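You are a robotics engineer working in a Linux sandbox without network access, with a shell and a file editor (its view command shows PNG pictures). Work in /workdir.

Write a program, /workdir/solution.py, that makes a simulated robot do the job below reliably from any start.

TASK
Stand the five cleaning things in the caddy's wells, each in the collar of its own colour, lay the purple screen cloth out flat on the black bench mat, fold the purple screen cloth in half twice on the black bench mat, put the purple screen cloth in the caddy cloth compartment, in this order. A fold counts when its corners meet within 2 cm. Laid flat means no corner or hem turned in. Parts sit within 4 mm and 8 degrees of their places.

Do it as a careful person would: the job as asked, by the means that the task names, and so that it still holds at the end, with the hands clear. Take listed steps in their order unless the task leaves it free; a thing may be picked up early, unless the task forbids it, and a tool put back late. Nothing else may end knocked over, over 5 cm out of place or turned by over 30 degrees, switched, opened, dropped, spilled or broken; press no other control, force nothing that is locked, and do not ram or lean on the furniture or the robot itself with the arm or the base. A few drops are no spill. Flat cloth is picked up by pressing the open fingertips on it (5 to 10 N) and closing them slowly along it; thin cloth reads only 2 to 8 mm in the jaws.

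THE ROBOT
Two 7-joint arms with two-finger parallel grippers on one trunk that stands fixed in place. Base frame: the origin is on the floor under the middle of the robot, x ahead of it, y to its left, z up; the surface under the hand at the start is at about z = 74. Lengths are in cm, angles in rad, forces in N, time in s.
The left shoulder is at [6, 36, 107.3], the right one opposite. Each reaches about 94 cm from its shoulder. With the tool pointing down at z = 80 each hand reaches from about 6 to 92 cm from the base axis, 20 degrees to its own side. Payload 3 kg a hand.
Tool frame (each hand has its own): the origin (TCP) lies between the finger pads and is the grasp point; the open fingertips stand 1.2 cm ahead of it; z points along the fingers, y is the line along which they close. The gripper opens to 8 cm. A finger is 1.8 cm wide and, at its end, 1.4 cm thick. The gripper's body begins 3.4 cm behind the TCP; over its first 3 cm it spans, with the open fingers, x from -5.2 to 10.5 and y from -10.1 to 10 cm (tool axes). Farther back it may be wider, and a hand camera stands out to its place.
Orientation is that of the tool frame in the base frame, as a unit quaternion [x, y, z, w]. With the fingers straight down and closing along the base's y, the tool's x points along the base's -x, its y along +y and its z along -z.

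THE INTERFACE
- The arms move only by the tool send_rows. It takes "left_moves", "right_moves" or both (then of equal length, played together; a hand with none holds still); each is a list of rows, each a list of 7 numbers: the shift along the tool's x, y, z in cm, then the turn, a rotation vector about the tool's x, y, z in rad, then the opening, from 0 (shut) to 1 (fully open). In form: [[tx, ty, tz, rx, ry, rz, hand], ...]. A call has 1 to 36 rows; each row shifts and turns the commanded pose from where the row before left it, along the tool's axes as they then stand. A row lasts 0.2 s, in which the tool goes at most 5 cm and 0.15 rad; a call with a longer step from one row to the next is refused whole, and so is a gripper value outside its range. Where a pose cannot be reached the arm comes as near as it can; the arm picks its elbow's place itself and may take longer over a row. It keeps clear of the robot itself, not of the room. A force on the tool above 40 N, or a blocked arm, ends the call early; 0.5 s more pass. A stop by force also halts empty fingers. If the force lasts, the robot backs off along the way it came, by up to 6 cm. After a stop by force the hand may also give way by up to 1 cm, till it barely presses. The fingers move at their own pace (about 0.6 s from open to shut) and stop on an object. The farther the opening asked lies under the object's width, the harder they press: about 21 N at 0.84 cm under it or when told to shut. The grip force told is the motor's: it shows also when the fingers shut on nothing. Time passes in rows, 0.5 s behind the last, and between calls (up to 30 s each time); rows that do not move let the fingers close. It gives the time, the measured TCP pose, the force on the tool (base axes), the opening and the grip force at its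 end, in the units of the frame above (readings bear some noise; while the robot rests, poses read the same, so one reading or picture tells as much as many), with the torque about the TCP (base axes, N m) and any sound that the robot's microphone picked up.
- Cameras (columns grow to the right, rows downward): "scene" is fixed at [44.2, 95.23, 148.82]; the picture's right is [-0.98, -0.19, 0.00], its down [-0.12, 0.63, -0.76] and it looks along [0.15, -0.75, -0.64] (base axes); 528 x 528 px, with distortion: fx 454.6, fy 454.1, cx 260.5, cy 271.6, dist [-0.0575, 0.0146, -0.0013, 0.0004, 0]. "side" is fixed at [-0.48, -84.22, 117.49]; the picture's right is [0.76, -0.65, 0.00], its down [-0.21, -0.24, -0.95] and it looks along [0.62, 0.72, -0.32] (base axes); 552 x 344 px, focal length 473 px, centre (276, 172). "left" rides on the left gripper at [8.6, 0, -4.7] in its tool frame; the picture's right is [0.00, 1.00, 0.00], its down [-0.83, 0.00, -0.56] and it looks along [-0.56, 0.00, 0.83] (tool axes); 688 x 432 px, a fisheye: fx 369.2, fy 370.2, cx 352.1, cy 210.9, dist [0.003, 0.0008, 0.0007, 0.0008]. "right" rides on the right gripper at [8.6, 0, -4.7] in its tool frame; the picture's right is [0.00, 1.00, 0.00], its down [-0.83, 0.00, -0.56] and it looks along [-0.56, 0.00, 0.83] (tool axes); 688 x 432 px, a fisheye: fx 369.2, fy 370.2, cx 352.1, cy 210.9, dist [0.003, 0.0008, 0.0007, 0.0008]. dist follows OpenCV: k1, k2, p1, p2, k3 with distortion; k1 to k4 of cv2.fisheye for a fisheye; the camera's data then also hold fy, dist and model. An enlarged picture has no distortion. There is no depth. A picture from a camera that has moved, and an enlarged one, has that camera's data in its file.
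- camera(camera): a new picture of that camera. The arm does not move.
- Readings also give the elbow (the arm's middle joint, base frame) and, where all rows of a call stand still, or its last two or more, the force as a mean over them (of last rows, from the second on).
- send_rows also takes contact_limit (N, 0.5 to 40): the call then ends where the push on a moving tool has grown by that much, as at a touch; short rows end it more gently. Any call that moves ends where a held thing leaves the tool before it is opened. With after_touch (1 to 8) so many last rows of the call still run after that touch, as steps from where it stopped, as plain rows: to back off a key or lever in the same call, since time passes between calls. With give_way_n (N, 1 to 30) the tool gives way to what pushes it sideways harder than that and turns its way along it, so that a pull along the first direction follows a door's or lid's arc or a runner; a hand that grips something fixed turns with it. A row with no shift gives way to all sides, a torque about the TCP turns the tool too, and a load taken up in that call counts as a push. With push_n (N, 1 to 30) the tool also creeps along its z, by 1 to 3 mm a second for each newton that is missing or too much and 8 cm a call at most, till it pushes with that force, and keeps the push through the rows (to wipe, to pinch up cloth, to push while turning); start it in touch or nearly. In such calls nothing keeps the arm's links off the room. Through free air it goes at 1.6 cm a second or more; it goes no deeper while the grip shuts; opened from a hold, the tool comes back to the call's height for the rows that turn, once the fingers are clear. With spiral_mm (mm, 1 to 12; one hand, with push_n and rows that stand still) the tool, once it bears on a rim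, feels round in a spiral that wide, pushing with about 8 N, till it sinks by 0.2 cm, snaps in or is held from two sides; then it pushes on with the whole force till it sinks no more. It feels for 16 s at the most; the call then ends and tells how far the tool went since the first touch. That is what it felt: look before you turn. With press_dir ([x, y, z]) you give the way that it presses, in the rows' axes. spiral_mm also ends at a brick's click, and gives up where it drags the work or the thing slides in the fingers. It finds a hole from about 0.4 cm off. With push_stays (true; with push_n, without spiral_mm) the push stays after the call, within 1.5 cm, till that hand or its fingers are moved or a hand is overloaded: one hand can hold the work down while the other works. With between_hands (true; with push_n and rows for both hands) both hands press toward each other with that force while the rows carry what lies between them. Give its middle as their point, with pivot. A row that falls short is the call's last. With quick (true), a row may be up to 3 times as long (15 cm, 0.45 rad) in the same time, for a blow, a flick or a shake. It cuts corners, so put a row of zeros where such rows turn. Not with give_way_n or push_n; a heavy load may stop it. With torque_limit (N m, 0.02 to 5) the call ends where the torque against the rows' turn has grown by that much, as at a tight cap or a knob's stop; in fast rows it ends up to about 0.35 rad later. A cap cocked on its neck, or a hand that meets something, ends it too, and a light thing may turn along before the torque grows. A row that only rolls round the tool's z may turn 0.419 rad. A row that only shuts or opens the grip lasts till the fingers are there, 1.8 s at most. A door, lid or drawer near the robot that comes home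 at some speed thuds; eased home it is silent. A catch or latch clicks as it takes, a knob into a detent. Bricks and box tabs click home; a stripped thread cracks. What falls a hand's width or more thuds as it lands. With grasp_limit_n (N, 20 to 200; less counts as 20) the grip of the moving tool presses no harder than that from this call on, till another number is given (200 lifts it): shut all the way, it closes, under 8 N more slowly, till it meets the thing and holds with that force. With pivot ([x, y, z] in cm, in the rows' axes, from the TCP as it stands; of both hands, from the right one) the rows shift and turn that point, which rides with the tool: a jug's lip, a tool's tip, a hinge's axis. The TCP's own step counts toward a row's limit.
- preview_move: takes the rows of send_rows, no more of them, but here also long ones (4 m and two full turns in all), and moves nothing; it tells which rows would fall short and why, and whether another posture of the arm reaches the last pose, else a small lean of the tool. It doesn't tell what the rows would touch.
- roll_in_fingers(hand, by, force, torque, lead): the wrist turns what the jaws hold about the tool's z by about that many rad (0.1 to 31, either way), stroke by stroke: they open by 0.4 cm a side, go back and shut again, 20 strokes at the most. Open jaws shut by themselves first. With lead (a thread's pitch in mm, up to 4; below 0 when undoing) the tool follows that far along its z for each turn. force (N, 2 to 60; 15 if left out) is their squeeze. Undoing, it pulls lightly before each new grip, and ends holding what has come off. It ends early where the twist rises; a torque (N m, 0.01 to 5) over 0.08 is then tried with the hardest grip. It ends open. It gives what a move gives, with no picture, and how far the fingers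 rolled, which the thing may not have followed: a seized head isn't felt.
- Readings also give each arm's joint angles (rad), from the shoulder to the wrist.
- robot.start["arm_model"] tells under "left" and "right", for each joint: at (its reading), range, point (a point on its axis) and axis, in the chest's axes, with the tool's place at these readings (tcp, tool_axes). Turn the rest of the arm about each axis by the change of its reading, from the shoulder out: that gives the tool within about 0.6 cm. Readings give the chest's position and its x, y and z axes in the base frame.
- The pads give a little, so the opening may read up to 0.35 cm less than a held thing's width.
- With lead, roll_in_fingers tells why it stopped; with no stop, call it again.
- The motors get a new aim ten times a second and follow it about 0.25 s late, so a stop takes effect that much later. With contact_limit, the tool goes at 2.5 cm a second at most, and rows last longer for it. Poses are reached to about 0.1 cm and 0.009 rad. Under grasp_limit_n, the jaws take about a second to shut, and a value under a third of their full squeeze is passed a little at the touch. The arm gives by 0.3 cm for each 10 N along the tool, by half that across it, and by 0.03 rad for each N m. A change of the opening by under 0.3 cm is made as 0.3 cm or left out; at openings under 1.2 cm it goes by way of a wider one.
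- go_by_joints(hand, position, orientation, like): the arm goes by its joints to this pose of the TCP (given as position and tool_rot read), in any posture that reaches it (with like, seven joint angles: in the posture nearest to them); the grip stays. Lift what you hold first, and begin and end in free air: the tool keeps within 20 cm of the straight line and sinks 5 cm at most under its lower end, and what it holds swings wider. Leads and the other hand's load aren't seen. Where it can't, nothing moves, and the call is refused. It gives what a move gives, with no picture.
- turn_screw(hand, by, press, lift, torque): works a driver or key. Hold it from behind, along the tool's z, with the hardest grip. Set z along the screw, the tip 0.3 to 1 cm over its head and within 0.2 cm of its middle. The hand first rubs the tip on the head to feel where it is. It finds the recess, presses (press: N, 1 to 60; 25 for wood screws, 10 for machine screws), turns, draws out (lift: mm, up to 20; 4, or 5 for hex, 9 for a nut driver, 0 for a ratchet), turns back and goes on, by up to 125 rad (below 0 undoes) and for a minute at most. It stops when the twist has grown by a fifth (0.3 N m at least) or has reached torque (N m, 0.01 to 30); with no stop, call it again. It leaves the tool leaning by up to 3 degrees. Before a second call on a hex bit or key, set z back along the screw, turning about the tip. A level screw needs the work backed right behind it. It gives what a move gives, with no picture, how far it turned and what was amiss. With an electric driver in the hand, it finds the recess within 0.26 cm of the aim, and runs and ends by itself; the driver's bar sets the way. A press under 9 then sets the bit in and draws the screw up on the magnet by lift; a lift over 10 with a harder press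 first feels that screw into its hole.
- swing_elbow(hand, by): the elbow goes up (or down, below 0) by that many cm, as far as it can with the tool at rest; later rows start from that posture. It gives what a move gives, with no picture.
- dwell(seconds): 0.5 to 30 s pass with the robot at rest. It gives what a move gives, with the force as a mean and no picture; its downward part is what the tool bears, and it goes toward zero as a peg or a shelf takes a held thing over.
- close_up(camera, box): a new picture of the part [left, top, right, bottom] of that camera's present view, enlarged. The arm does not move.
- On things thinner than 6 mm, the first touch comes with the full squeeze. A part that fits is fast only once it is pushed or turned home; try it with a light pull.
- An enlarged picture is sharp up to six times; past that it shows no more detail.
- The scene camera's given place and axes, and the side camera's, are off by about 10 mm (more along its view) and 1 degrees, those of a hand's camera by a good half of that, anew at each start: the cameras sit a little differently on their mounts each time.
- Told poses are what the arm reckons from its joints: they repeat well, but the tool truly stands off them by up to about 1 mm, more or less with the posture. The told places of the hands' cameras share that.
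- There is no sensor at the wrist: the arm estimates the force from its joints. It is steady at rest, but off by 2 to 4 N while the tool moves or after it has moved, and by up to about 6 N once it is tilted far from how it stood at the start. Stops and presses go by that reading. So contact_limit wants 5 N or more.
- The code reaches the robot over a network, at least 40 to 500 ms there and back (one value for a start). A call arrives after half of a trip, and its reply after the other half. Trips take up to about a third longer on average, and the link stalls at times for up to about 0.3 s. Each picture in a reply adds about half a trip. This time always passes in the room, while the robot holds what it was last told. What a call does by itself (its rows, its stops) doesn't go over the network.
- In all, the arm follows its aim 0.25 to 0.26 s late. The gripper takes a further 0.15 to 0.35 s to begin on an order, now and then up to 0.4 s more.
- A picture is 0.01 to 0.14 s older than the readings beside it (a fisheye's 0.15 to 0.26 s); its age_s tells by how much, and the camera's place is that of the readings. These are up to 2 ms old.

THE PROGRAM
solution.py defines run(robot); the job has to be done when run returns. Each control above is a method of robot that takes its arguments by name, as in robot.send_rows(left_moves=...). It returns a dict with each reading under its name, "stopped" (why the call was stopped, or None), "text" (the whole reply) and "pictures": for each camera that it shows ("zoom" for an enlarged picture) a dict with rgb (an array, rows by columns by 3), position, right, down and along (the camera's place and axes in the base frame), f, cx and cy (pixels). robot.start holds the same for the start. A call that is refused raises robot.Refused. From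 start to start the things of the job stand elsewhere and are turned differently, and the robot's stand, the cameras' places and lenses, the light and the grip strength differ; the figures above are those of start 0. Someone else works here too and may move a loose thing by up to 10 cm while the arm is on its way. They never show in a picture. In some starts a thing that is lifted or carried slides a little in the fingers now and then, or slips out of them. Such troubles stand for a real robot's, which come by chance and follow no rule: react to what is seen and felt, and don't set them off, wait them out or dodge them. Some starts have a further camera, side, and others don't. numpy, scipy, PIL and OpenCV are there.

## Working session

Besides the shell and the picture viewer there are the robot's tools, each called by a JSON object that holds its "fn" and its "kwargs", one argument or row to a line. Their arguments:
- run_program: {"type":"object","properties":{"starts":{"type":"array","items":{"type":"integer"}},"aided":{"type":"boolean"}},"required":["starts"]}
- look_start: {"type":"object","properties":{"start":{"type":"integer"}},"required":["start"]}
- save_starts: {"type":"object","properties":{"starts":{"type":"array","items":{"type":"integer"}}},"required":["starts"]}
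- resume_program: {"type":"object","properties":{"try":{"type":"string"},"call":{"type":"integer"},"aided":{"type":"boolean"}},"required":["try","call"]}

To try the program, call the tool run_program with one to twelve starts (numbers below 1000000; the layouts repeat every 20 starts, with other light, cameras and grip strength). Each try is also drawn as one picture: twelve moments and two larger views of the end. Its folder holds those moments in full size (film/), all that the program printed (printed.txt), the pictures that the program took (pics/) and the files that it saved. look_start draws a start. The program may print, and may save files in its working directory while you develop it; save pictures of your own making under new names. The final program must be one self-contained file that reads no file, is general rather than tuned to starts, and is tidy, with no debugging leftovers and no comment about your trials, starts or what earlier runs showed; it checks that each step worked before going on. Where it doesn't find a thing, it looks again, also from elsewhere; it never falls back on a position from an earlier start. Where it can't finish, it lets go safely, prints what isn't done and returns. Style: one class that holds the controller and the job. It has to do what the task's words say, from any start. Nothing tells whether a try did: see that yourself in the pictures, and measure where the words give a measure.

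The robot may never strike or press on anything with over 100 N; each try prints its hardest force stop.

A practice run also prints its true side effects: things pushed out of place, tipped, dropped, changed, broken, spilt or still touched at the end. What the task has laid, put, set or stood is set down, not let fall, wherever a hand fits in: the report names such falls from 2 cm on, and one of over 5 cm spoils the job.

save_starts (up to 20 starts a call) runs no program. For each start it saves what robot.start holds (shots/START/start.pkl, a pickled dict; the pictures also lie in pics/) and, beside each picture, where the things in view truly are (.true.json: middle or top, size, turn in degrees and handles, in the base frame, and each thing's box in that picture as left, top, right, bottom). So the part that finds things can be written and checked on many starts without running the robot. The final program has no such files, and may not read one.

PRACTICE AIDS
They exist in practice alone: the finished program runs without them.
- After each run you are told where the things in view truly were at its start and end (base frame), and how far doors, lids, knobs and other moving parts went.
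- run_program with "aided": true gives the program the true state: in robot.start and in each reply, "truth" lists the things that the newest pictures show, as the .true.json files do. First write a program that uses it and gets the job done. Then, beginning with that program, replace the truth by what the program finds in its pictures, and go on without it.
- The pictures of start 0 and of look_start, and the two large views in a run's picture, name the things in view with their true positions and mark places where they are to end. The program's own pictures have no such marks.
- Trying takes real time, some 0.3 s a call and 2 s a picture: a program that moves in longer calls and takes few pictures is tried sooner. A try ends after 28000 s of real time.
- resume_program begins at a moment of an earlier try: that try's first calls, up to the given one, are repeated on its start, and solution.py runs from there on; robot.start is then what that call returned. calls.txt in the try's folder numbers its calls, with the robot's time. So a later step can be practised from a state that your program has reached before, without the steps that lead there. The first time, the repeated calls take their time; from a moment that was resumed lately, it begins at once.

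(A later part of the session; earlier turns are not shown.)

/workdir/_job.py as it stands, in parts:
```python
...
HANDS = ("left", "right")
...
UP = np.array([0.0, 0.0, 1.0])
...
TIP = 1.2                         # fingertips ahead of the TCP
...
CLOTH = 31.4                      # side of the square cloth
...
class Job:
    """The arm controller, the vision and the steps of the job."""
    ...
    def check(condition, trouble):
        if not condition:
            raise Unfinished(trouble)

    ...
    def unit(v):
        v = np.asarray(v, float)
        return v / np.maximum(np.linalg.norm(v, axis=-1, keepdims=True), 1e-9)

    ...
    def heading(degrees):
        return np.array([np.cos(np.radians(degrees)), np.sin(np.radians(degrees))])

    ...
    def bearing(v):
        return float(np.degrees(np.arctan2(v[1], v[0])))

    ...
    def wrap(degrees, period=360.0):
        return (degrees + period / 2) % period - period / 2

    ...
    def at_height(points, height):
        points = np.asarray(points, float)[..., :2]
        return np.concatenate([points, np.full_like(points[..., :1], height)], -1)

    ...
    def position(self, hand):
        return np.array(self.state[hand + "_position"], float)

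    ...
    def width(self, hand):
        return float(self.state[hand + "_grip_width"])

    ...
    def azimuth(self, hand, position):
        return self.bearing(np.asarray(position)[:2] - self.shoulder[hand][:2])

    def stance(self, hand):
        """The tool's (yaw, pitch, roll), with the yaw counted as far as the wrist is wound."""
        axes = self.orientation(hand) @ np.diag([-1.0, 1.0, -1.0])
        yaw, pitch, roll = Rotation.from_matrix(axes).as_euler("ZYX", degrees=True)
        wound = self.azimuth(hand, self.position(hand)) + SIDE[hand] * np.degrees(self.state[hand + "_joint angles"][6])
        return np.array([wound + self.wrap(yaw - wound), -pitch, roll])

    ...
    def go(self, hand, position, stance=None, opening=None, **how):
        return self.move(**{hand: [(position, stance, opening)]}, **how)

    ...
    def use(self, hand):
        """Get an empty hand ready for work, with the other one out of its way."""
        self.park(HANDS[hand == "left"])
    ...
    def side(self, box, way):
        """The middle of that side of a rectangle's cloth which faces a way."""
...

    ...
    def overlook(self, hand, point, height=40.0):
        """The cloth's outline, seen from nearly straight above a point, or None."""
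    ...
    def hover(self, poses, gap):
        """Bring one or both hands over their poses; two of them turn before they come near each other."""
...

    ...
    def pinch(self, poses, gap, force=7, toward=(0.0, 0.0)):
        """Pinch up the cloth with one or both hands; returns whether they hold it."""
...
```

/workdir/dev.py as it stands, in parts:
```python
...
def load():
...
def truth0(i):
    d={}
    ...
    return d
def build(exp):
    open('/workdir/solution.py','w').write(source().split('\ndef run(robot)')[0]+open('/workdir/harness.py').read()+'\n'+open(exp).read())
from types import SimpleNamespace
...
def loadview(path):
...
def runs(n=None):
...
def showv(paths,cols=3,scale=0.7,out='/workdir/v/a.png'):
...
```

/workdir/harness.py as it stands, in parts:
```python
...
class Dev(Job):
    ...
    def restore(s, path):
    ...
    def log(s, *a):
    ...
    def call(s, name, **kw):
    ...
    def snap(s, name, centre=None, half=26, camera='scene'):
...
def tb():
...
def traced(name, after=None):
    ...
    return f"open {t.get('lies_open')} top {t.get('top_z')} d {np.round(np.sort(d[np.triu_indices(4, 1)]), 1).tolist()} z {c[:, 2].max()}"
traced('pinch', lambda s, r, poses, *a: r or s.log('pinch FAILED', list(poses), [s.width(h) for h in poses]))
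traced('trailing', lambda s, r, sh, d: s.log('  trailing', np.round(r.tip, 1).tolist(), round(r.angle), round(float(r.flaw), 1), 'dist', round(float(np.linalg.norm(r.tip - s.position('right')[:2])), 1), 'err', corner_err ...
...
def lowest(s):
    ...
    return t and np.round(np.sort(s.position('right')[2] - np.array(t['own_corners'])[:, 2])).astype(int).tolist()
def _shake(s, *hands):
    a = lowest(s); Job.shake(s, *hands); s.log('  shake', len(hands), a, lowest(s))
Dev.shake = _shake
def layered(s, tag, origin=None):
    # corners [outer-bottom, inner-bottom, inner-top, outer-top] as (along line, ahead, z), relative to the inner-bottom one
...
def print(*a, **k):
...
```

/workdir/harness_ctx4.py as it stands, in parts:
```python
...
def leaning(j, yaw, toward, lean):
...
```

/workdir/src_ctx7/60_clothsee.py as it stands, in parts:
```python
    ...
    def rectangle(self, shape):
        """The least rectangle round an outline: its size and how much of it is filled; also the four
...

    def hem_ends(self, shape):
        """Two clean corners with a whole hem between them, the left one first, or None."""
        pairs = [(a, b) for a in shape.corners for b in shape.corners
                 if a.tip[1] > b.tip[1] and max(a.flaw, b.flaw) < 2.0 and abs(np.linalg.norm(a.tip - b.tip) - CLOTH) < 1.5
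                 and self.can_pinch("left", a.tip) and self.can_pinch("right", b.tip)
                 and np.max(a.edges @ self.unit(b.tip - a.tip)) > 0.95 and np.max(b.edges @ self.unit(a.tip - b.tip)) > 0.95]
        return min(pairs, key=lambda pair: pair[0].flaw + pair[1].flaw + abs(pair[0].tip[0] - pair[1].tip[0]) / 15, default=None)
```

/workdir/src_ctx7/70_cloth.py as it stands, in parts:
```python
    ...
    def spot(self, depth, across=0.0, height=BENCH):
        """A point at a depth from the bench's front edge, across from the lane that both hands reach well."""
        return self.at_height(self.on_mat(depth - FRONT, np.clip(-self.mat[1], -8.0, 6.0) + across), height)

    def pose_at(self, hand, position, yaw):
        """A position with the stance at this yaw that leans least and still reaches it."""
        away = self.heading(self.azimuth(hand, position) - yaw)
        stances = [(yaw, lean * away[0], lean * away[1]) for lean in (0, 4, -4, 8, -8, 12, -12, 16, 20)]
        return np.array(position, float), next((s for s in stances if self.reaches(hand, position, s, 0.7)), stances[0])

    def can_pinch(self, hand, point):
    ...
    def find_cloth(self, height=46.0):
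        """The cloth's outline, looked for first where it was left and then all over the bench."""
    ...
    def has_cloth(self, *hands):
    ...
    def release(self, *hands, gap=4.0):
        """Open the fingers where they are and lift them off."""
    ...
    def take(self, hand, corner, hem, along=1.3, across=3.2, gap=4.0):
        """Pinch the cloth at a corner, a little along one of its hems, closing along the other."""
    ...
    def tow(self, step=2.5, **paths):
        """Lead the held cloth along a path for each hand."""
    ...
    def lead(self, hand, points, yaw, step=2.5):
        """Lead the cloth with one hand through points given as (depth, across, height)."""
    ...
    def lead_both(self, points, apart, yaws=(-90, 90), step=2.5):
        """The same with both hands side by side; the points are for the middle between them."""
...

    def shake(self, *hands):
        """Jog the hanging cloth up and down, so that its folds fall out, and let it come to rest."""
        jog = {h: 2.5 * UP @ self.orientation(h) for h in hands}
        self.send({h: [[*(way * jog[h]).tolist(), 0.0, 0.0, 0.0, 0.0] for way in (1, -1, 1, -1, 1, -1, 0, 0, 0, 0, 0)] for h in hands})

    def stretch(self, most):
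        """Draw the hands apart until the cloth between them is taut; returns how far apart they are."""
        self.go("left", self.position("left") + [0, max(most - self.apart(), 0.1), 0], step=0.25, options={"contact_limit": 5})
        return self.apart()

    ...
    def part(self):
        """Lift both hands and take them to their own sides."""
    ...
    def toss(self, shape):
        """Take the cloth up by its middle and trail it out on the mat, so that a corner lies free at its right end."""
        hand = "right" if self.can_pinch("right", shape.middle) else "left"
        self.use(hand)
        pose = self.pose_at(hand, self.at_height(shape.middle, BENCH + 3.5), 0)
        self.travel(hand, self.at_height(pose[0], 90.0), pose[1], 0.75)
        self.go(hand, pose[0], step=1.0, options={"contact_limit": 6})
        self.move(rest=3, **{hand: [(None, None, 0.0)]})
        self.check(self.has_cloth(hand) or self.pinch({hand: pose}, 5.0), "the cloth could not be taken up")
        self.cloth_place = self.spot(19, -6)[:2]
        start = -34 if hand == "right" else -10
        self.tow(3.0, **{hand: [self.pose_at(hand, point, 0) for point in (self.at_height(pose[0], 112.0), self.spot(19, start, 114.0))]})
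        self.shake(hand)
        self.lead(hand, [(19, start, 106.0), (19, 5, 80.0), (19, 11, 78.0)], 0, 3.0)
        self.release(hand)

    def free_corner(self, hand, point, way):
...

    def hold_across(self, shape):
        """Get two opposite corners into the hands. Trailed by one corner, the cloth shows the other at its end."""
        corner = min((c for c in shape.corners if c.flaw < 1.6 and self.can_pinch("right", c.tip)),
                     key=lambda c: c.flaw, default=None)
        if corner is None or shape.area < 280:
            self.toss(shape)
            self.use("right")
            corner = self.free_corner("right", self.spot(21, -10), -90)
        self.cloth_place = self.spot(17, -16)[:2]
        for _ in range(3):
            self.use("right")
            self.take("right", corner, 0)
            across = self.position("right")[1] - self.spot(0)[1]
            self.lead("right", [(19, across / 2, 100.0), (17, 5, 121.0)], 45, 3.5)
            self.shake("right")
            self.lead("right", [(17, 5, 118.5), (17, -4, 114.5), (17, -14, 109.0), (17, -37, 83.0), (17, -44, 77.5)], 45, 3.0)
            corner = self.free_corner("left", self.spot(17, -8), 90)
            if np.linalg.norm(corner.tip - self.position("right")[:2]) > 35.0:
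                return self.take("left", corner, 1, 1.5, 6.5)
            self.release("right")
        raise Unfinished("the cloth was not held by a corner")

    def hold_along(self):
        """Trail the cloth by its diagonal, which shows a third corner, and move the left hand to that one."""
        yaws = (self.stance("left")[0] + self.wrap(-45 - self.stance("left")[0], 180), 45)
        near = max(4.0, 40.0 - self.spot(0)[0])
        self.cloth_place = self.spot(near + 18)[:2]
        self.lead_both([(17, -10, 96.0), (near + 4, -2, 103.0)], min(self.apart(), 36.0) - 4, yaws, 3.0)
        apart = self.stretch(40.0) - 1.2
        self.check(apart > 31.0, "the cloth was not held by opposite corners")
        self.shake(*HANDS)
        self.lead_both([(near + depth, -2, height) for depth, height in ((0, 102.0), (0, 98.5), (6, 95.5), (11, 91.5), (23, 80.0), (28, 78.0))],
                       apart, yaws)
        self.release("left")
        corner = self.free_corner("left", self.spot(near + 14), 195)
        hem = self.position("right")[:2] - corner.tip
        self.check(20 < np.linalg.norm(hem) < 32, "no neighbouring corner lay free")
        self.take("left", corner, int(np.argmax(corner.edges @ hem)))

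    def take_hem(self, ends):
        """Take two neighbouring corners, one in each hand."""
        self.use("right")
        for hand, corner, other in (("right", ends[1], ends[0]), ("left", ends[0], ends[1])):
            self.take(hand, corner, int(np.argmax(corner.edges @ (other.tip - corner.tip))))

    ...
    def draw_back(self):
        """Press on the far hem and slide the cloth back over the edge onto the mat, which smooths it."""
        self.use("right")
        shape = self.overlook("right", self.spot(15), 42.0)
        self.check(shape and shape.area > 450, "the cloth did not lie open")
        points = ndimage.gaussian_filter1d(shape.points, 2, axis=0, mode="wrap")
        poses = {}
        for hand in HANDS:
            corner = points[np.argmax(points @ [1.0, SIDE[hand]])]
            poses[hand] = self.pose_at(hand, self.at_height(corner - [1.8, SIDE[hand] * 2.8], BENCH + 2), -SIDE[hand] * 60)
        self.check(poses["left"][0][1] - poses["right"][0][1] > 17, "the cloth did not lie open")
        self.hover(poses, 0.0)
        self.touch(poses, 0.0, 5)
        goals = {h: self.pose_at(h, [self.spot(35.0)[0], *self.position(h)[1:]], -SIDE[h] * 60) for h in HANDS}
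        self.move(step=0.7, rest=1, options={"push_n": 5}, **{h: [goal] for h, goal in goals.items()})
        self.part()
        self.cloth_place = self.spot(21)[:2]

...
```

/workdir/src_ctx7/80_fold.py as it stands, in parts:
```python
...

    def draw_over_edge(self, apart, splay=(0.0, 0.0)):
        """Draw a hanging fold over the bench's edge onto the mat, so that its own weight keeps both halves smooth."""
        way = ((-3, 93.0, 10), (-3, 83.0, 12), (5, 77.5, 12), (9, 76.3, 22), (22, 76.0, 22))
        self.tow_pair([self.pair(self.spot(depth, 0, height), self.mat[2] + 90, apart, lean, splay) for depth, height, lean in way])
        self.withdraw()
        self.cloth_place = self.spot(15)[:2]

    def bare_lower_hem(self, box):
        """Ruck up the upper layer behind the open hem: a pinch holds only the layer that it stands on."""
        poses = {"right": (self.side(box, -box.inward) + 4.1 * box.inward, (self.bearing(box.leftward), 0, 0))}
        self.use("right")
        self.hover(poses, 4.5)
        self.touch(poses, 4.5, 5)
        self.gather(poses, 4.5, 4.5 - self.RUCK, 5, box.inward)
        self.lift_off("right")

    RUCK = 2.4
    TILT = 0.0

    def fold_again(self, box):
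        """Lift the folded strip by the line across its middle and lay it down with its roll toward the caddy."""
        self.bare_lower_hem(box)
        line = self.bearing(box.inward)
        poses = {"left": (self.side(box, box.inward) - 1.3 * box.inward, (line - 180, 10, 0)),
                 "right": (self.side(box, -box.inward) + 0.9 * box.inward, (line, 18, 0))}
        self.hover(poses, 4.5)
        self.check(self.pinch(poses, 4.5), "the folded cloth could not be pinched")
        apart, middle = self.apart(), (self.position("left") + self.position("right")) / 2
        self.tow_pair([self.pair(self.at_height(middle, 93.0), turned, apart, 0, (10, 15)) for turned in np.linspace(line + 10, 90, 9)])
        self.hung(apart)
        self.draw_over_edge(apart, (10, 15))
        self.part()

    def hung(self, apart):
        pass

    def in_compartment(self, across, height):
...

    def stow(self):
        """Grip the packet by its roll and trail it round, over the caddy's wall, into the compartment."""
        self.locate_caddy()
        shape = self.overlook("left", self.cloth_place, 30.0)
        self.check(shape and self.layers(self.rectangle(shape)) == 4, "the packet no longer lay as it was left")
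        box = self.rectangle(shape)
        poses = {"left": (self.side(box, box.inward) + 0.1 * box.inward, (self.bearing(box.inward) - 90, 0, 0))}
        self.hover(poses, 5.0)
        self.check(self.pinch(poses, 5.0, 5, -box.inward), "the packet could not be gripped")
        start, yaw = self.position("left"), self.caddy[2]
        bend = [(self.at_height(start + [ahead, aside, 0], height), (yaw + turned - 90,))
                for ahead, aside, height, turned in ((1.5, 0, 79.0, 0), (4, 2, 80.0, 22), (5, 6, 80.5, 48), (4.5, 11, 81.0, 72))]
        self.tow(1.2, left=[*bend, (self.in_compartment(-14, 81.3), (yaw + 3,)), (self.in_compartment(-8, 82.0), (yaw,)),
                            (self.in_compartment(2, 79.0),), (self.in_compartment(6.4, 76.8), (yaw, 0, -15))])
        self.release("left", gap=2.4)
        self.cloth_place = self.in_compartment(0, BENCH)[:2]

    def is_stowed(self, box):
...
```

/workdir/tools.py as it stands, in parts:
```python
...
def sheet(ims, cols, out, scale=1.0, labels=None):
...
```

View /workdir/runs/048_start9/film.png

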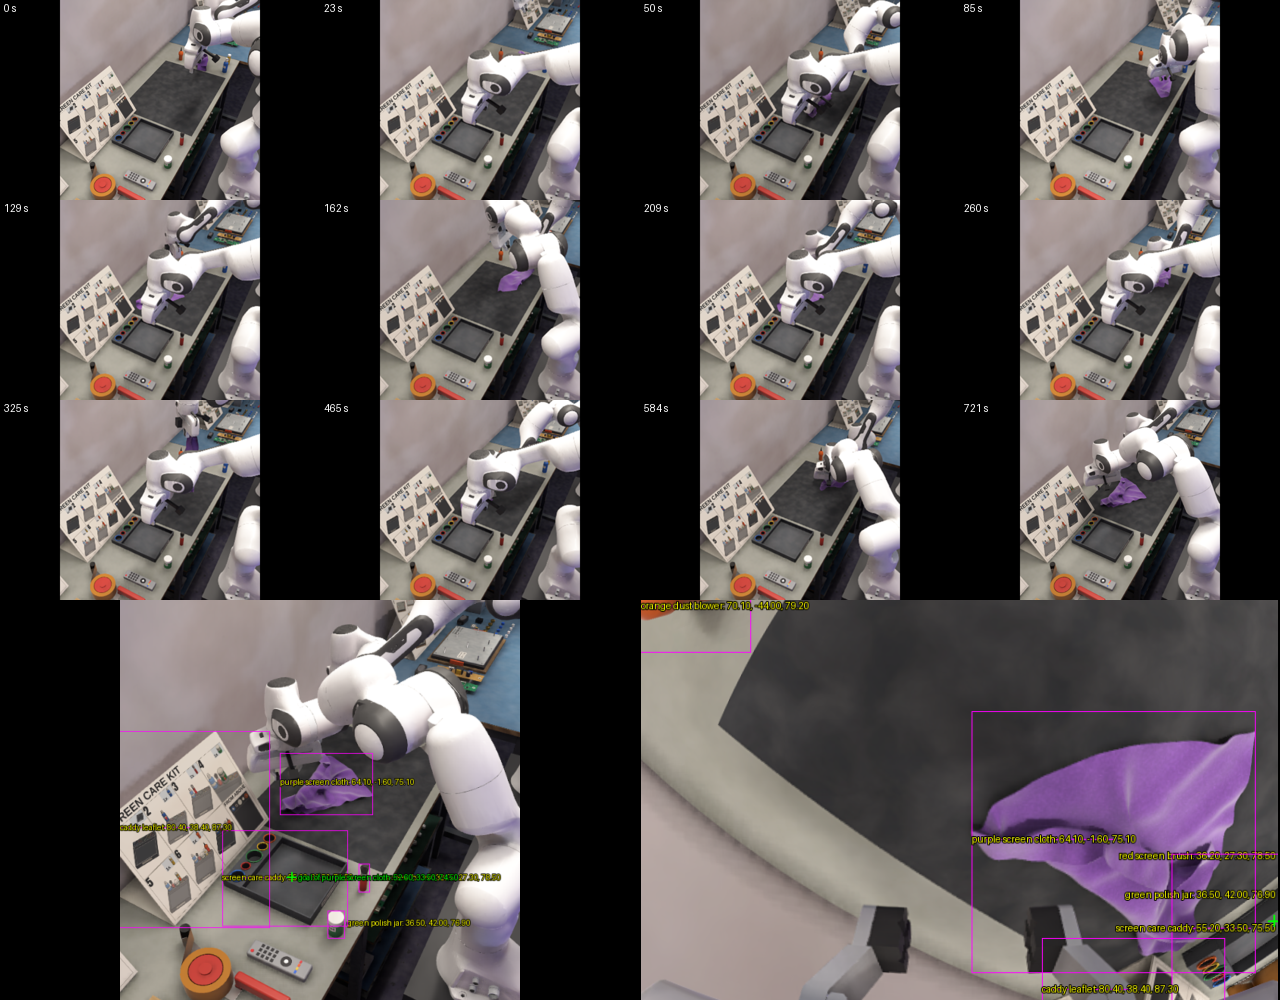

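```bash
cd /workdir; python3 - <<'E'
from dev import *
for i in range(20):
    t=truth0(i); m=t['black bench mat']; c=t.get('screen care caddy'); l=t.get('caddy leaflet')
    if i==0: print(m,c,l)
    mc=np.array((m.get('centre') or m.get('top') or m.get('middle'))[:2]) if (m.get('centre') or m.get('top') or m.get('middle')) else None
    print(i, mc, l and (np.round(np.array(l['centre'][:2])-mc,1), l.get('size'), l.get('turn'), l.get('yaw')))
E
```

```text
{'name': 'black bench mat', 'top': [66.5, -4.0, 74.0], 'size': [58.0, 45.5], 'yaw': -90.0} {'name': 'screen care caddy', 'centre': [65.2, 38.5, 75.5], 'size': [20.0, 25.6, 3.0], 'yaw': -90.0, 'tilt': 0, 'foot_top_z': [74.0, 77.0], 'box': [432, 90, 618, 277]} None
0 [66.5 -4. ] None
1 [71.5 -4. ] None
2 [66.4  1. ] None
3 [71.4 11. ] None
4 [66.4  1. ] None
5 [61.5 -9. ] None
6 [61.5 -4. ] None
7 [66.4  1. ] None
8 [61.5 -4. ] None
9 [56.4 -9. ] None
10 [71.4 11. ] None
11 [66.4  1. ] None
12 [71.4  6. ] None
13 [66.5 -9. ] (array([23.2, 53. ]), [42.0, 19.3, 26.5], None, -90.0)
14 [66.4  1. ] (array([23.2, 53. ]), [42.0, 19.3, 26.5], None, -90.0)
15 [66.4  1. ] None
16 [66.4  1. ] None
17 [61.5 -4. ] (array([23. , 52.4]), [42.0, 19.3, 26.5], None, -90.0)
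18 [66.4  1. ] (array([23.2, 53. ]), [42.0, 19.3, 26.5], None, -90.0)
19 [71.4  6. ] None
```

```bash
cd /workdir; python3 - <<'E'
from dev import *
import collections
res=collections.defaultdict(list)
for n in (11,12,13,43,44,45,46,47,48):
  for d in runs(n):
    st=int(d.split('start')[-1].split('_')[0])
    for f in sorted(glob.glob(d+'/v*.pkl'))[:14]:
        v=pickle.load(open(f,'rb'))
        for t in v['state'].get('truth',[]):
            if 'leaflet' in t['name'] and v.get('mat') is not None:
                res[st].append((tuple(np.round(np.array(t['centre'][:2])-v['mat'][:2])),t['size'][0],t['yaw']))
for st in sorted(res): print(st, collections.Counter(res[st]).most_common(2))
E
```

```text
0 [(((np.float64(23.0), np.float64(51.0)), 42.0, -91.0), 6)]
1 [(((np.float64(23.0), np.float64(53.0)), 42.0, -89.0), 4), (((np.float64(24.0), np.float64(53.0)), 42.0, -89.0), 1)]
2 [(((np.float64(23.0), np.float64(53.0)), 42.0, -90.0), 10)]
3 [(((np.float64(23.0), np.float64(53.0)), 42.0, -90.0), 2)]
4 [(((np.float64(23.0), np.float64(52.0)), 42.0, -90.0), 3)]
5 [(((np.float64(23.0), np.float64(55.0)), 42.0, -89.0), 3)]
6 [(((np.float64(23.0), np.float64(53.0)), 42.0, -90.0), 2)]
7 [(((np.float64(23.0), np.float64(55.0)), 42.0, -90.0), 1)]
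8 [(((np.float64(23.0), np.float64(42.0)), 42.0, -90.0), 29)]
9 [(((np.float64(23.0), np.float64(47.0)), 42.0, -91.0), 20)]
10 [(((np.float64(23.0), np.float64(53.0)), 42.0, -90.0), 2)]
12 [(((np.float64(23.0), np.float64(53.0)), 42.0, -90.0), 2)]
13 [(((np.float64(23.0), np.float64(53.0)), 42.0, -90.0), 2)]
20 [(((np.float64(23.0), np.float64(52.0)), 42.0, -91.0), 2), (((np.float64(23.0), np.float64(51.0)), 42.0, -91.0), 1)]
26 [(((np.float64(23.0), np.float64(53.0)), 42.0, -90.0), 1)]
```

```bash
cd /workdir; python3 - <<'E'
from dev import *
from tools import sheet
ims=[]
for f in ['runs/048_start6/v173_left.pkl','runs/048_start6/v192_left.pkl','runs/048_start8/v154_left.pkl','runs/048_start8/v173_left.pkl']:
    v=loadview(f); ims.append(cv2.resize(v.rgb[90:330,200:520],None,fx=2,fy=2,interpolation=cv2.INTER_CUBIC))
sheet(ims,2,'v/a.png',1.0,['a','b','c','d'])
E
```

```text
(no output)
```

View /workdir/v/a.png

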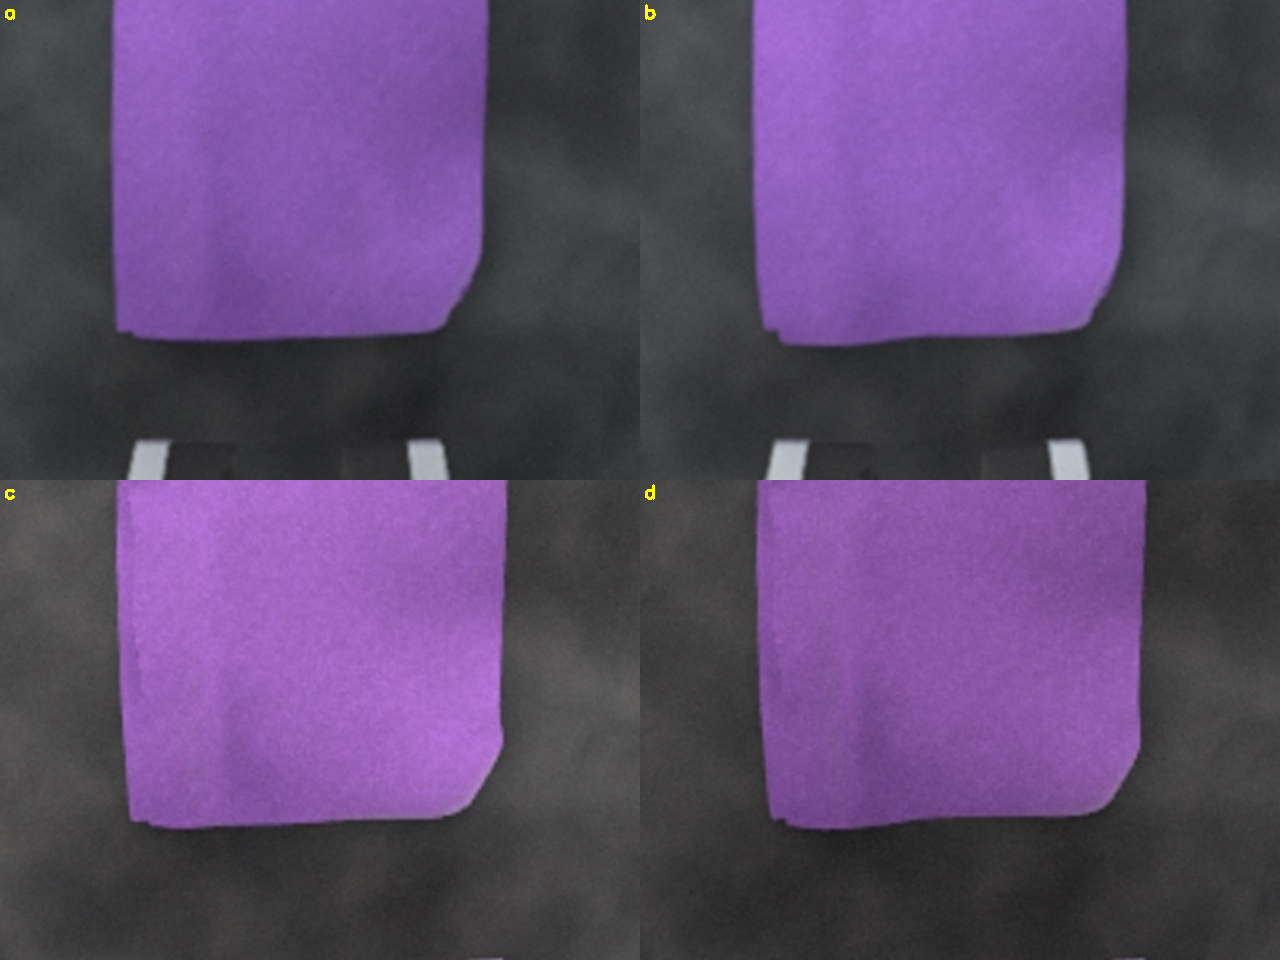

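```bash
cd /workdir; for d in runs/048_*; do awk -v d=${d##*start} '/HOLD_ALONG|TAKE_HEM/{f=1;k=$3;next} f==1&&/stretch/{s=$4" "$5" "$6;f=2;next} f==2&&/BOX/{match($0,/open.*/); print d,k,s,substr($0,RSTART,70); f=0}' $d/log.txt; done
```

```text
0 HOLD_ALONG 26.81 0.24 0.2 open 0.85 top 75.9 d [22.3, 27.3, 29.0, 31.5, 38.4, 39.3] z 75.4
0 HOLD_ALONG 28.11 0.21 0.25 open 0.97 top 75.0 d [29.6, 29.9, 30.5, 31.0, 40.8, 44.6] z 75.0
1 HOLD_ALONG 24.28 0.2 0.22 open 0.81 top 77.4 d [22.3, 28.4, 28.7, 31.3, 37.6, 40.2] z 74.4
10 HOLD_ALONG 26.0 0.22 0.24 open 0.98 top 75.0 d [30.5, 30.8, 31.0, 31.2, 43.2, 44.1] z 74.5
12 HOLD_ALONG 25.1 0.26 0.22 open 0.87 top 76.7 d [24.8, 27.6, 30.3, 31.1, 39.7, 40.6] z 74.5
12 HOLD_ALONG 21.69 0.26 0.22 open 0.22 top 80.0 d [2.8, 3.8, 21.1, 23.5, 23.5, 25.7] z 74.5
13 HOLD_ALONG 28.25 0.21 0.21 open 0.85 top 76.4 d [25.7, 28.3, 30.7, 31.0, 38.4, 42.4] z 74.1
2 HOLD_ALONG 28.47 0.19 0.16 open 0.34 top 77.0 d [5.8, 24.0, 24.3, 25.2, 29.9, 35.8] z 75.6
2 HOLD_ALONG 23.17 0.19 0.22 open 0.86 top 76.7 d [23.1, 26.8, 30.0, 30.2, 38.7, 39.5] z 74.4
5 HOLD_ALONG 28.29 0.23 0.2 open 0.98 top 75.4 d [30.2, 31.3, 31.3, 31.4, 43.5, 44.4] z 74.7
6 HOLD_ALONG 26.59 0.22 0.22 open 0.86 top 76.6 d [24.5, 28.1, 30.2, 31.2, 39.9, 40.5] z 74.5
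6 TAKE_HEM 28.47 0.22 0.22 open 1.0 top 74.5 d [30.8, 31.3, 31.3, 31.5, 43.9, 44.5] z 74.5
8 HOLD_ALONG 28.54 0.21 0.11 open 0.99 top 75.1 d [29.9, 29.9, 30.2, 30.2, 40.6, 44.3] z 75.1
```

```bash
cd /workdir; python3 - <<'E'
import re
def sub(path, old, new):
    s=open(path).read(); assert s.count(old)==1,(path,old,s.count(old)); open(path,'w').write(s.replace(old,new))
P='src/70_cloth.py'
sub(P,"np.clip(-self.mat[1], -8.0, 6.0) + across","np.clip(-self.mat[1] - 2, -8.0, 4.0) + across")
sub(P,'''    def pose_at(self, hand, position, yaw):
        """A position with the stance at this yaw that leans least and still reaches it."""
        away = self.heading(self.azimuth(hand, position) - yaw)
        stances = [(yaw, lean * away[0], lean * away[1]) for lean in (0, 4, -4, 8, -8, 12, -12, 16, 20)]
''','''    def leaning(self, yaw, lean, toward):
        """The stance at a yaw in which the fingers lean toward a bearing."""
        return (yaw, *(lean * self.heading(toward - yaw)))

    def pose_at(self, hand, position, yaw):
        """A position with the stance at this yaw that leans least and still reaches it."""
        stances = [self.leaning(yaw, lean, self.azimuth(hand, position)) for lean in (0, 4, -4, 8, -8, 12, -12, 16, 20)]
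''')
s=open(P).read()
a=s.index('    def shake(self'); b=s.index('    def stretch(self')
s=s[:a]+'''    def pause(self):
        """Let the hanging cloth come to rest."""
        self.call("dwell", seconds=1.5)

'''+s[b:]
s=s.replace("self.shake(hand)","self.pause()").replace("self.shake(*HANDS)","self.pause()")
a=s.index('    def hold_across(self'); b=s.index('    def take_hem(self')
s=s[:a]+'''    def hold_across(self, shape):
        """Get two corners into the hands, as a rule opposite ones: trailed by one, the cloth shows the other at its end."""
        corner = min((c for c in shape.corners if c.flaw < 1.6 and self.can_pinch("right", c.tip)
                      and abs(self.wrap(self.bearing(c.edges[1]) - 75)) < 125), key=lambda c: c.flaw, default=None)
        if corner is None or shape.area < 280:
            self.toss(shape)
            self.use("right")
            corner = self.free_corner("right", self.spot(21, -10), -90)
        self.cloth_place = self.spot(17, -16)[:2]
        self.use("right")
        self.take("right", corner, 1)
        across = self.position("right")[1] - self.spot(0)[1]
        self.lead("right", [(19, across / 2, 100.0), (17, 7, 121.0)], 135, 3.5)
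        self.pause()
        self.lead("right", [(17, 7, 118.5), (17, -2, 114.5), (17, -12, 109.0), (17, -35, 83.0), (17, -42, 77.5)], 135, 3.0)
        self.take("left", self.free_corner("left", self.spot(17, -6), 90), 1, 1.5, 6.5)

    def hold_along(self):
        """Trail the cloth by its diagonal, which shows a third corner, and move the left hand to that one."""
        yaws = (self.stance("left")[0] + self.wrap(-45 - self.stance("left")[0], 180), 135)
        near = max(4.0, 36.0 - self.spot(0)[0])
        self.cloth_place = self.spot(near + 18)[:2]
        self.lead_both([(17, -10, 96.0), (near + 4, -1, 103.0)], np.clip(self.apart() - 4, 21, 28), yaws, 3.0)
        apart = self.stretch(40.0) - 1.2
        if apart < 28.5:
            return
        self.pause()
        self.lead_both([(near + depth, -1, height) for depth, height in ((0, 102.0), (0, 98.5), (6, 95.5), (11, 91.5), (23, 80.0), (27, 78.0))],
                       apart, yaws)
        self.release("left")
        self.go("right", None, self.leaning(135, 24, 80))
        corner = self.free_corner("left", self.spot(near + 14), 195)
        hem = self.position("right")[:2] - corner.tip
        self.check(19 < np.linalg.norm(hem) < 32, "no neighbouring corner lay free")
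        self.take("left", corner, int(np.argmax(corner.edges @ hem)))

'''+s[b:]
s=s.replace("self.spot(35.0)[0]","self.spot(34.0)[0]")
open(P,'w').write(s)

P='src/60_clothsee.py'
s=open(P).read()
a=s.index('    def hem_ends(self')
s=s[:a]+'''    def hem_ends(self, shape):
        """Two clean corners with a whole hem between them, the one for the left hand first, or None."""
        options = []
        for a, b in ((a, b) for a in shape.corners for b in shape.corners if max(a.flaw, b.flaw) < 2.0):
            way, line = self.unit(a.tip - b.tip), self.bearing(a.tip - b.tip)
            if (abs(np.linalg.norm(a.tip - b.tip) - CLOTH) < 1.5 and min(np.max(a.edges @ -way), np.max(b.edges @ way)) > 0.95
                    and -15 < line < 140 and self.can_pinch("left", a.tip) and self.can_pinch("right", b.tip)):
                options.append((a.flaw + b.flaw + abs(line - 90) / 60 + 1.5 * np.argmax(a.edges @ -way), (a, b)))
        return min(options, key=lambda option: option[0])[1] if options else None
'''
open(P,'w').write(s)

P='src/80_fold.py'
sub(P,'''    def draw_over_edge(self, apart, splay=(0.0, 0.0)):''','''    def draw_over_edge(self, apart, splay=(0.0, 0.0), end=(76.0, 22)):''')
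sub(P,'''(9, 76.3, 22), (22, 76.0, 22))''','''(9, 76.3, 22), (19, 76.0, 22), (21, *end))''')
sub(P,'''        self.hung(apart)
        self.draw_over_edge(apart, (10, 15))
        self.part()

    def hung(self, apart):
        pass
''','''        self.draw_over_edge(apart, (10, 15), self.END)
        self.part()
''')
sub(P,'''    RUCK = 2.4
    TILT = 0.0
''','''    END = (76.6, 5)
''')
sub(P,"4.5 - self.RUCK","2.1")
s=open('harness.py').read()
s=s.replace('''def _shake(s, *hands):
    a = lowest(s); Job.shake(s, *hands); s.log('  shake', len(hands), a, lowest(s))
Dev.shake = _shake
''','')
s=s.replace('''traced('pinch', lambda s, r, poses, *a: r or s.log('pinch FAILED', list(poses), [s.width(h) for h in poses]))''',
'''def _has(s, *hands):
    r = Job.has_cloth(s, *hands)
    import inspect
    if inspect.stack()[1].function == 'pinch':
        s.log('pinch ok' if r else 'pinch FAILED', *[x for h in hands for x in (h[0], s.width(h), s.state[h + '_gripper_force'])])
    return r
Dev.has_cloth = _has''')
open('harness.py','w').write(s)
E
cat > exp3.py <<'E'
def _tow(s, step=2.5, **paths):
    if getattr(s, 'split', False):
        for k, p in enumerate(paths['left']):
            Job.tow(s, step, left=[p]); layered(s, 'tow%d' % k); s.log('     w', s.width('left'), s.state['left_gripper_force'], s.position('left'))
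            if k in (1, 3, 5): s.snap('t%d' % k, s.position('left') - [3, 4, 3], 20)
    else: Job.tow(s, step, **paths)
Dev.tow = _tow
def run(robot):
    j = Dev(robot); j.restore('048_start6/v141_right'); j.cap = 9999
    try:
        j.cloth_place = np.array([51.0, 0.0])
        box = j.rectangle(j.find_cloth(34.0))
        j.fold_again(box)
        box = j.rectangle(j.find_cloth(34.0)); j.snap('p0', [*box.middle, 74], 16)
        j.split = True
        j.stow()
        box = j.rectangle(j.find_cloth(34.0)); j.log('stowed', j.is_stowed(box))
    except Exception as e:
        j.log(tb())
    j.log('END')
E
python3 dev.py exp3.py
```

```text
(no output)
```

{"fn": "resume_program", "kwargs": {
  "try": "048_start6",
  "call": 141,
  "aided": true
}}

```text
start 6: the program ran to its end; ended at 449 s after 44 calls; force stops 0; side effects: none; picture: runs/049_start6/film.png
truly, at the start (base frame, cm): blue screen spray middle [41.9, -36.0, 79.5], turned -177.0 degrees; red screen brush middle [41.7, 42.8, 78.5], turned -81.0 degrees; green polish jar middle [38.6, 28.2, 76.9], turned -177.0 degrees; yellow swab tube middle [40.5, -48.4, 78.0], turned 146.0 degrees; orange dust blower middle [89.0, -40.8, 79.2], turned -153.0 degrees; purple screen cloth middle [59.6, -49.7, 75.7], its own corners [[55.7, -39.7, 76.6], [58.5, -48.1, 74.1], [64.8, -50.8, 74.1], [61.3, -42.2, 74.4]], 22% lying open; black bench mat top [61.5, -4.0, 74.0], turned -90.0 degrees; caddy cloth compartment top [57.6, 38.5, 74.5], turned 90.0 degrees; screen care caddy middle [60.2, 38.5, 75.5], turned -90.0 degrees
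truly, at the end (base frame, cm): blue screen spray middle [41.9, -36.0, 79.5], turned -177.0 degrees; red screen brush middle [41.7, 42.8, 78.5], turned -81.0 degrees; green polish jar middle [38.6, 28.2, 76.9], turned -177.0 degrees; yellow swab tube middle [40.5, -48.4, 78.0], turned 146.0 degrees; orange dust blower middle [89.0, -40.8, 79.2], turned -153.0 degrees; purple screen cloth middle [50.5, -1.7, 74.3], its own corners [[43.1, -8.3, 74.1], [43.0, -9.0, 74.1], [43.1, -9.8, 74.1], [43.4, -8.3, 74.4]], 27% lying open; black bench mat top [61.5, -4.0, 74.0], turned -90.0 degrees; caddy cloth compartment top [57.6, 38.5, 74.5], turned 90.0 degrees; screen care caddy middle [60.2, 38.5, 75.5], turned -90.0 degrees
```

```bash
cd /workdir; cut -c1-220 runs/049_start6/log.txt; python3 -c "
from dev import *
showv(sorted(glob.glob('runs/049_start6/p0.pkl'))+sorted(glob.glob('runs/049_start6/v*left.pkl'))[-1:],2,1.0)"
```

```text
[2 t348] BOX 2 at [51.1, 0.1] size [16.4, 32.4] fill 0.96 gaps [0.4, 0.5, 0.2, 0.2] | open 0.5 top 74.6 d [0.2, 0.5, 31.1, 31.1, 31.6, 31.6] z 74.2
[2 t348]   LAY4 strip (0.2 0.5 0.1) (-0.2 31.6 0.0) (0.0 31.6 0.1) max 31.6
[16 t386] pinch ok l 0.33 5.6 r 0.22 6.3
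[20 t403]   LAY4 held (0.1 0.7 0.0) (0.1 -0.8 0.0) (0.1 0.9 0.3) max 1.7
[20 t403]    widths 0.3 0.22
[25 t411] FOLD_AGAIN done
[28 t419] BOX 4 at [50.9, -1.7] size [16.2, 17.0] fill 0.95 gaps [0.4, 0.4, 0.7, 0.2] | open 0.27 top 76.0 d [0.4, 0.7, 0.8, 1.0, 1.5, 1.7] z 74.4
[28 t419]   LAY4 box (0.1 0.7 0.0) (0.1 -0.8 0.0) (0.1 0.9 0.3) max 1.7
[35 t429] BOX 4 at [51.0, -1.6] size [16.3, 16.8] fill 0.96 gaps [0.4, 0.4, 0.7, 0.3] | open 0.27 top 76.0 d [0.4, 0.7, 0.8, 1.0, 1.5, 1.7] z 74.4
[35 t429]   LAY4 box (0.1 0.7 0.0) (0.1 -0.8 0.0) (0.1 0.9 0.3) max 1.7
[42 t444] pinch FAILED l 0.0 17.5
[44 t448] TROUBLE the packet could not be gripped
[44 t448] File "solution.py", line 1559, in _check | Job.check(condition, trouble) | File "solution.py", line 86, in check | raise Unfinished(trouble) | RuntimeError: the packet could not be gripped | 
[44 t448] END
```

View /workdir/v/a.png

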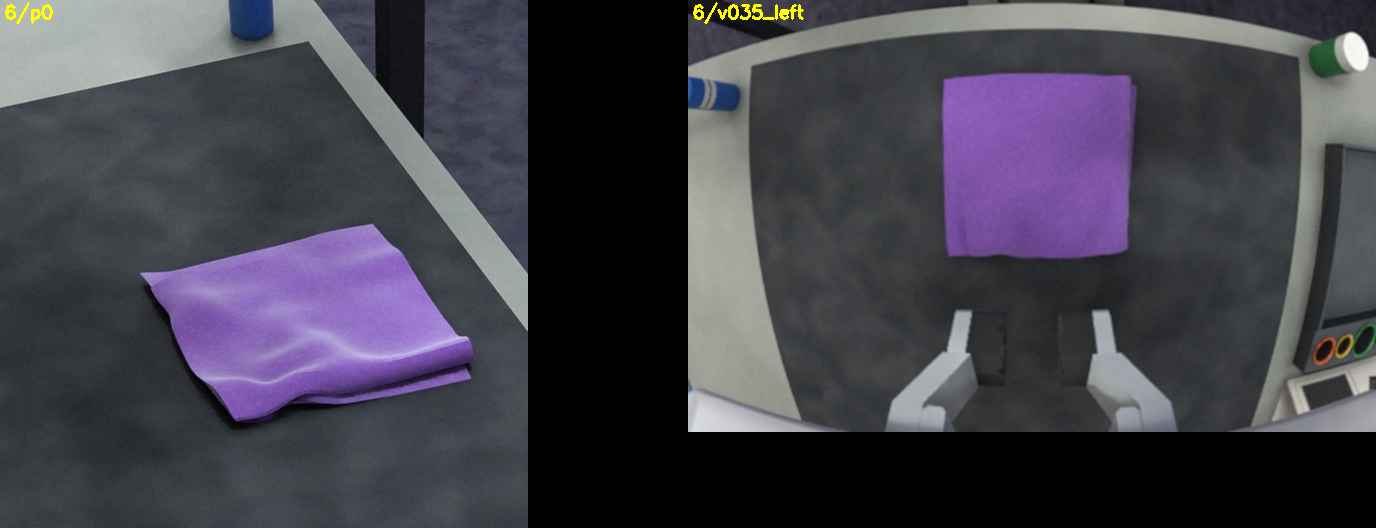

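```bash
cd /workdir; python3 - <<'E'
def sub(path, old, new):
    s=open(path).read(); assert s.count(old)==1,(path,old,s.count(old)); open(path,'w').write(s.replace(old,new))
P='src/80_fold.py'
sub(P,'''    def draw_over_edge(self, apart, splay=(0.0, 0.0), end=(76.0, 22)):''','''    def draw_over_edge(self, apart, splay=(0.0, 0.0)):''')
sub(P,'''(9, 76.3, 22), (19, 76.0, 22), (21, *end))''','''(9, 76.3, 22), (21.5, 76.0, 22))''')
sub(P,", (10, 15), self.END)",", (10, 15))")
sub(P,'''    END = (76.6, 5)

''','')
sub(P,'''        poses = {"left": (self.side(box, box.inward) + 0.1 * box.inward, (self.bearing(box.inward) - 90, 0, 0))}
        self.hover(poses, 5.0)
        self.check(self.pinch(poses, 5.0, 5, -box.inward), "the packet could not be gripped")
        start, yaw = self.position("left"), self.caddy[2]
        bend = [(self.at_height(start + [ahead, aside, 0], height), (yaw + turned - 90,))
''','''        self.check(self.grip_roll(box, *self.ROLL), "the packet could not be gripped")
        start, yaw = self.position("left"), self.caddy[2]
        bend = [(self.at_height(start + [ahead, aside, 0], height), (yaw + turned - 90, 0, -12))
''')
sub(P,'''(yaw + 3,)), (self.in_compartment(-8, 82.0), (yaw,)),''','''(yaw + 3, 0, -12)), (self.in_compartment(-8, 82.0), (yaw, 0, -12)),''')
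sub(P,'''    def stow(self):''','''    def grip_roll(self, box, lean, gap, inside, force, along=0.0):
        poses = {"left": (self.side(box, box.inward) + (gap / 2 - inside + TIP * np.sin(np.radians(lean))) * box.inward + along * box.leftward,
                          (self.bearing(box.inward) - 90, 0, -lean))}
        self.hover(poses, gap)
        return self.pinch(poses, gap, force, -box.inward)

    def stow(self):''')
E
cat > exp3.py <<'E'
def _tow(s, step=2.5, **paths):
    if getattr(s, 'split', False):
        for k, p in enumerate(paths['left']):
            Job.tow(s, step, left=[p]); layered(s, 'tow%d' % k); s.log('     w', s.width('left'), s.state['left_gripper_force'], s.position('left'))
            if k in (1, 3, 5): s.snap('t%d' % k, s.position('left') - [3, 4, 3], 20)
    else: Job.tow(s, step, **paths)
Dev.tow = _tow
traced('touch', lambda s, r, *a: s.st('touch'))
traced('gather', lambda s, r, *a: s.st('gather'))
def run(robot):
    j = Dev(robot); j.restore('048_start6/v141_right'); j.cap = 9999
    try:
        j.cloth_place = np.array([51.0, 0.0])
        box = j.rectangle(j.find_cloth(34.0))
        j.fold_again(box)
        j.use('left'); good = []
        for k, (v, along) in enumerate((((7, 4.0, 2.4, 7), -4.5), ((20, 3.2, 1.4, 5), 4.5), ((13, 4.0, 2.0, 7), 0))):
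            box = j.rectangle(j.overlook('left', j.cloth_place, 30.0)); j.log('VARIANT', v)
            if k == 2: break
            if j.grip_roll(box, *v, along):
                good.append(v); layered(j, 'gripped'); j.snap('g%d' % k, j.position('left'), 12)
                j.go('left', j.position('left') - 0.8 * UP + [0.8, 0, 0]); j.release('left')
        j.split = True; j.locate_caddy = lambda: None
        for v in [v] + good:
            j.ROLL = v
            try: j.stow(); break
            except Unfinished: pass
        box = j.rectangle(j.find_cloth(34.0)); j.log('stowed', j.is_stowed(box))
    except Exception as e:
        j.log(tb())
    j.log('END')
E
python3 dev.py exp3.py
```

```text
(no output)
```

{"fn": "resume_program", "kwargs": {
  "try": "048_start6",
  "call": 141,
  "aided": true
}}

```text
start 6: the program ran to its end; ended at 508 s after 75 calls; force stops 0; side effects: none; picture: runs/050_start6/film.png
truly, at the start (base frame, cm): blue screen spray middle [41.9, -36.0, 79.5], turned -177.0 degrees; red screen brush middle [41.7, 42.8, 78.5], turned -81.0 degrees; green polish jar middle [38.6, 28.2, 76.9], turned -177.0 degrees; yellow swab tube middle [40.5, -48.4, 78.0], turned 146.0 degrees; orange dust blower middle [89.0, -40.8, 79.2], turned -153.0 degrees; purple screen cloth middle [59.6, -49.7, 75.7], its own corners [[55.7, -39.7, 76.6], [58.5, -48.1, 74.1], [64.8, -50.8, 74.1], [61.3, -42.2, 74.4]], 22% lying open; black bench mat top [61.5, -4.0, 74.0], turned -90.0 degrees; caddy cloth compartment top [57.6, 38.5, 74.5], turned 90.0 degrees; screen care caddy middle [60.2, 38.5, 75.5], turned -90.0 degrees
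truly, at the end (base frame, cm): blue screen spray middle [41.9, -36.0, 79.5], turned -177.0 degrees; red screen brush middle [41.7, 42.8, 78.5], turned -81.0 degrees; green polish jar middle [38.6, 28.2, 76.9], turned -177.0 degrees; yellow swab tube middle [40.5, -48.4, 78.0], turned 146.0 degrees; orange dust blower middle [89.0, -40.8, 79.2], turned -153.0 degrees; purple screen cloth middle [58.0, 37.5, 74.8], its own corners [[65.2, 30.9, 74.6], [65.1, 29.4, 74.6], [65.2, 29.4, 74.6], [65.2, 30.7, 74.8]], 26% lying open; black bench mat top [61.5, -4.0, 74.0], turned -90.0 degrees; caddy cloth compartment top [57.6, 38.5, 74.5], turned 90.0 degrees; screen care caddy middle [60.2, 38.5, 75.5], turned -90.0 degrees; caddy leaflet middle [84.7, 49.0, 87.3], turned -90.0 degrees; grey replacement remote middle [48.7, 60.5, 74.9], turned 2.0 degrees; red tape gun middle [56.0, 71.1, 76.9], turned 0.0 degrees
```

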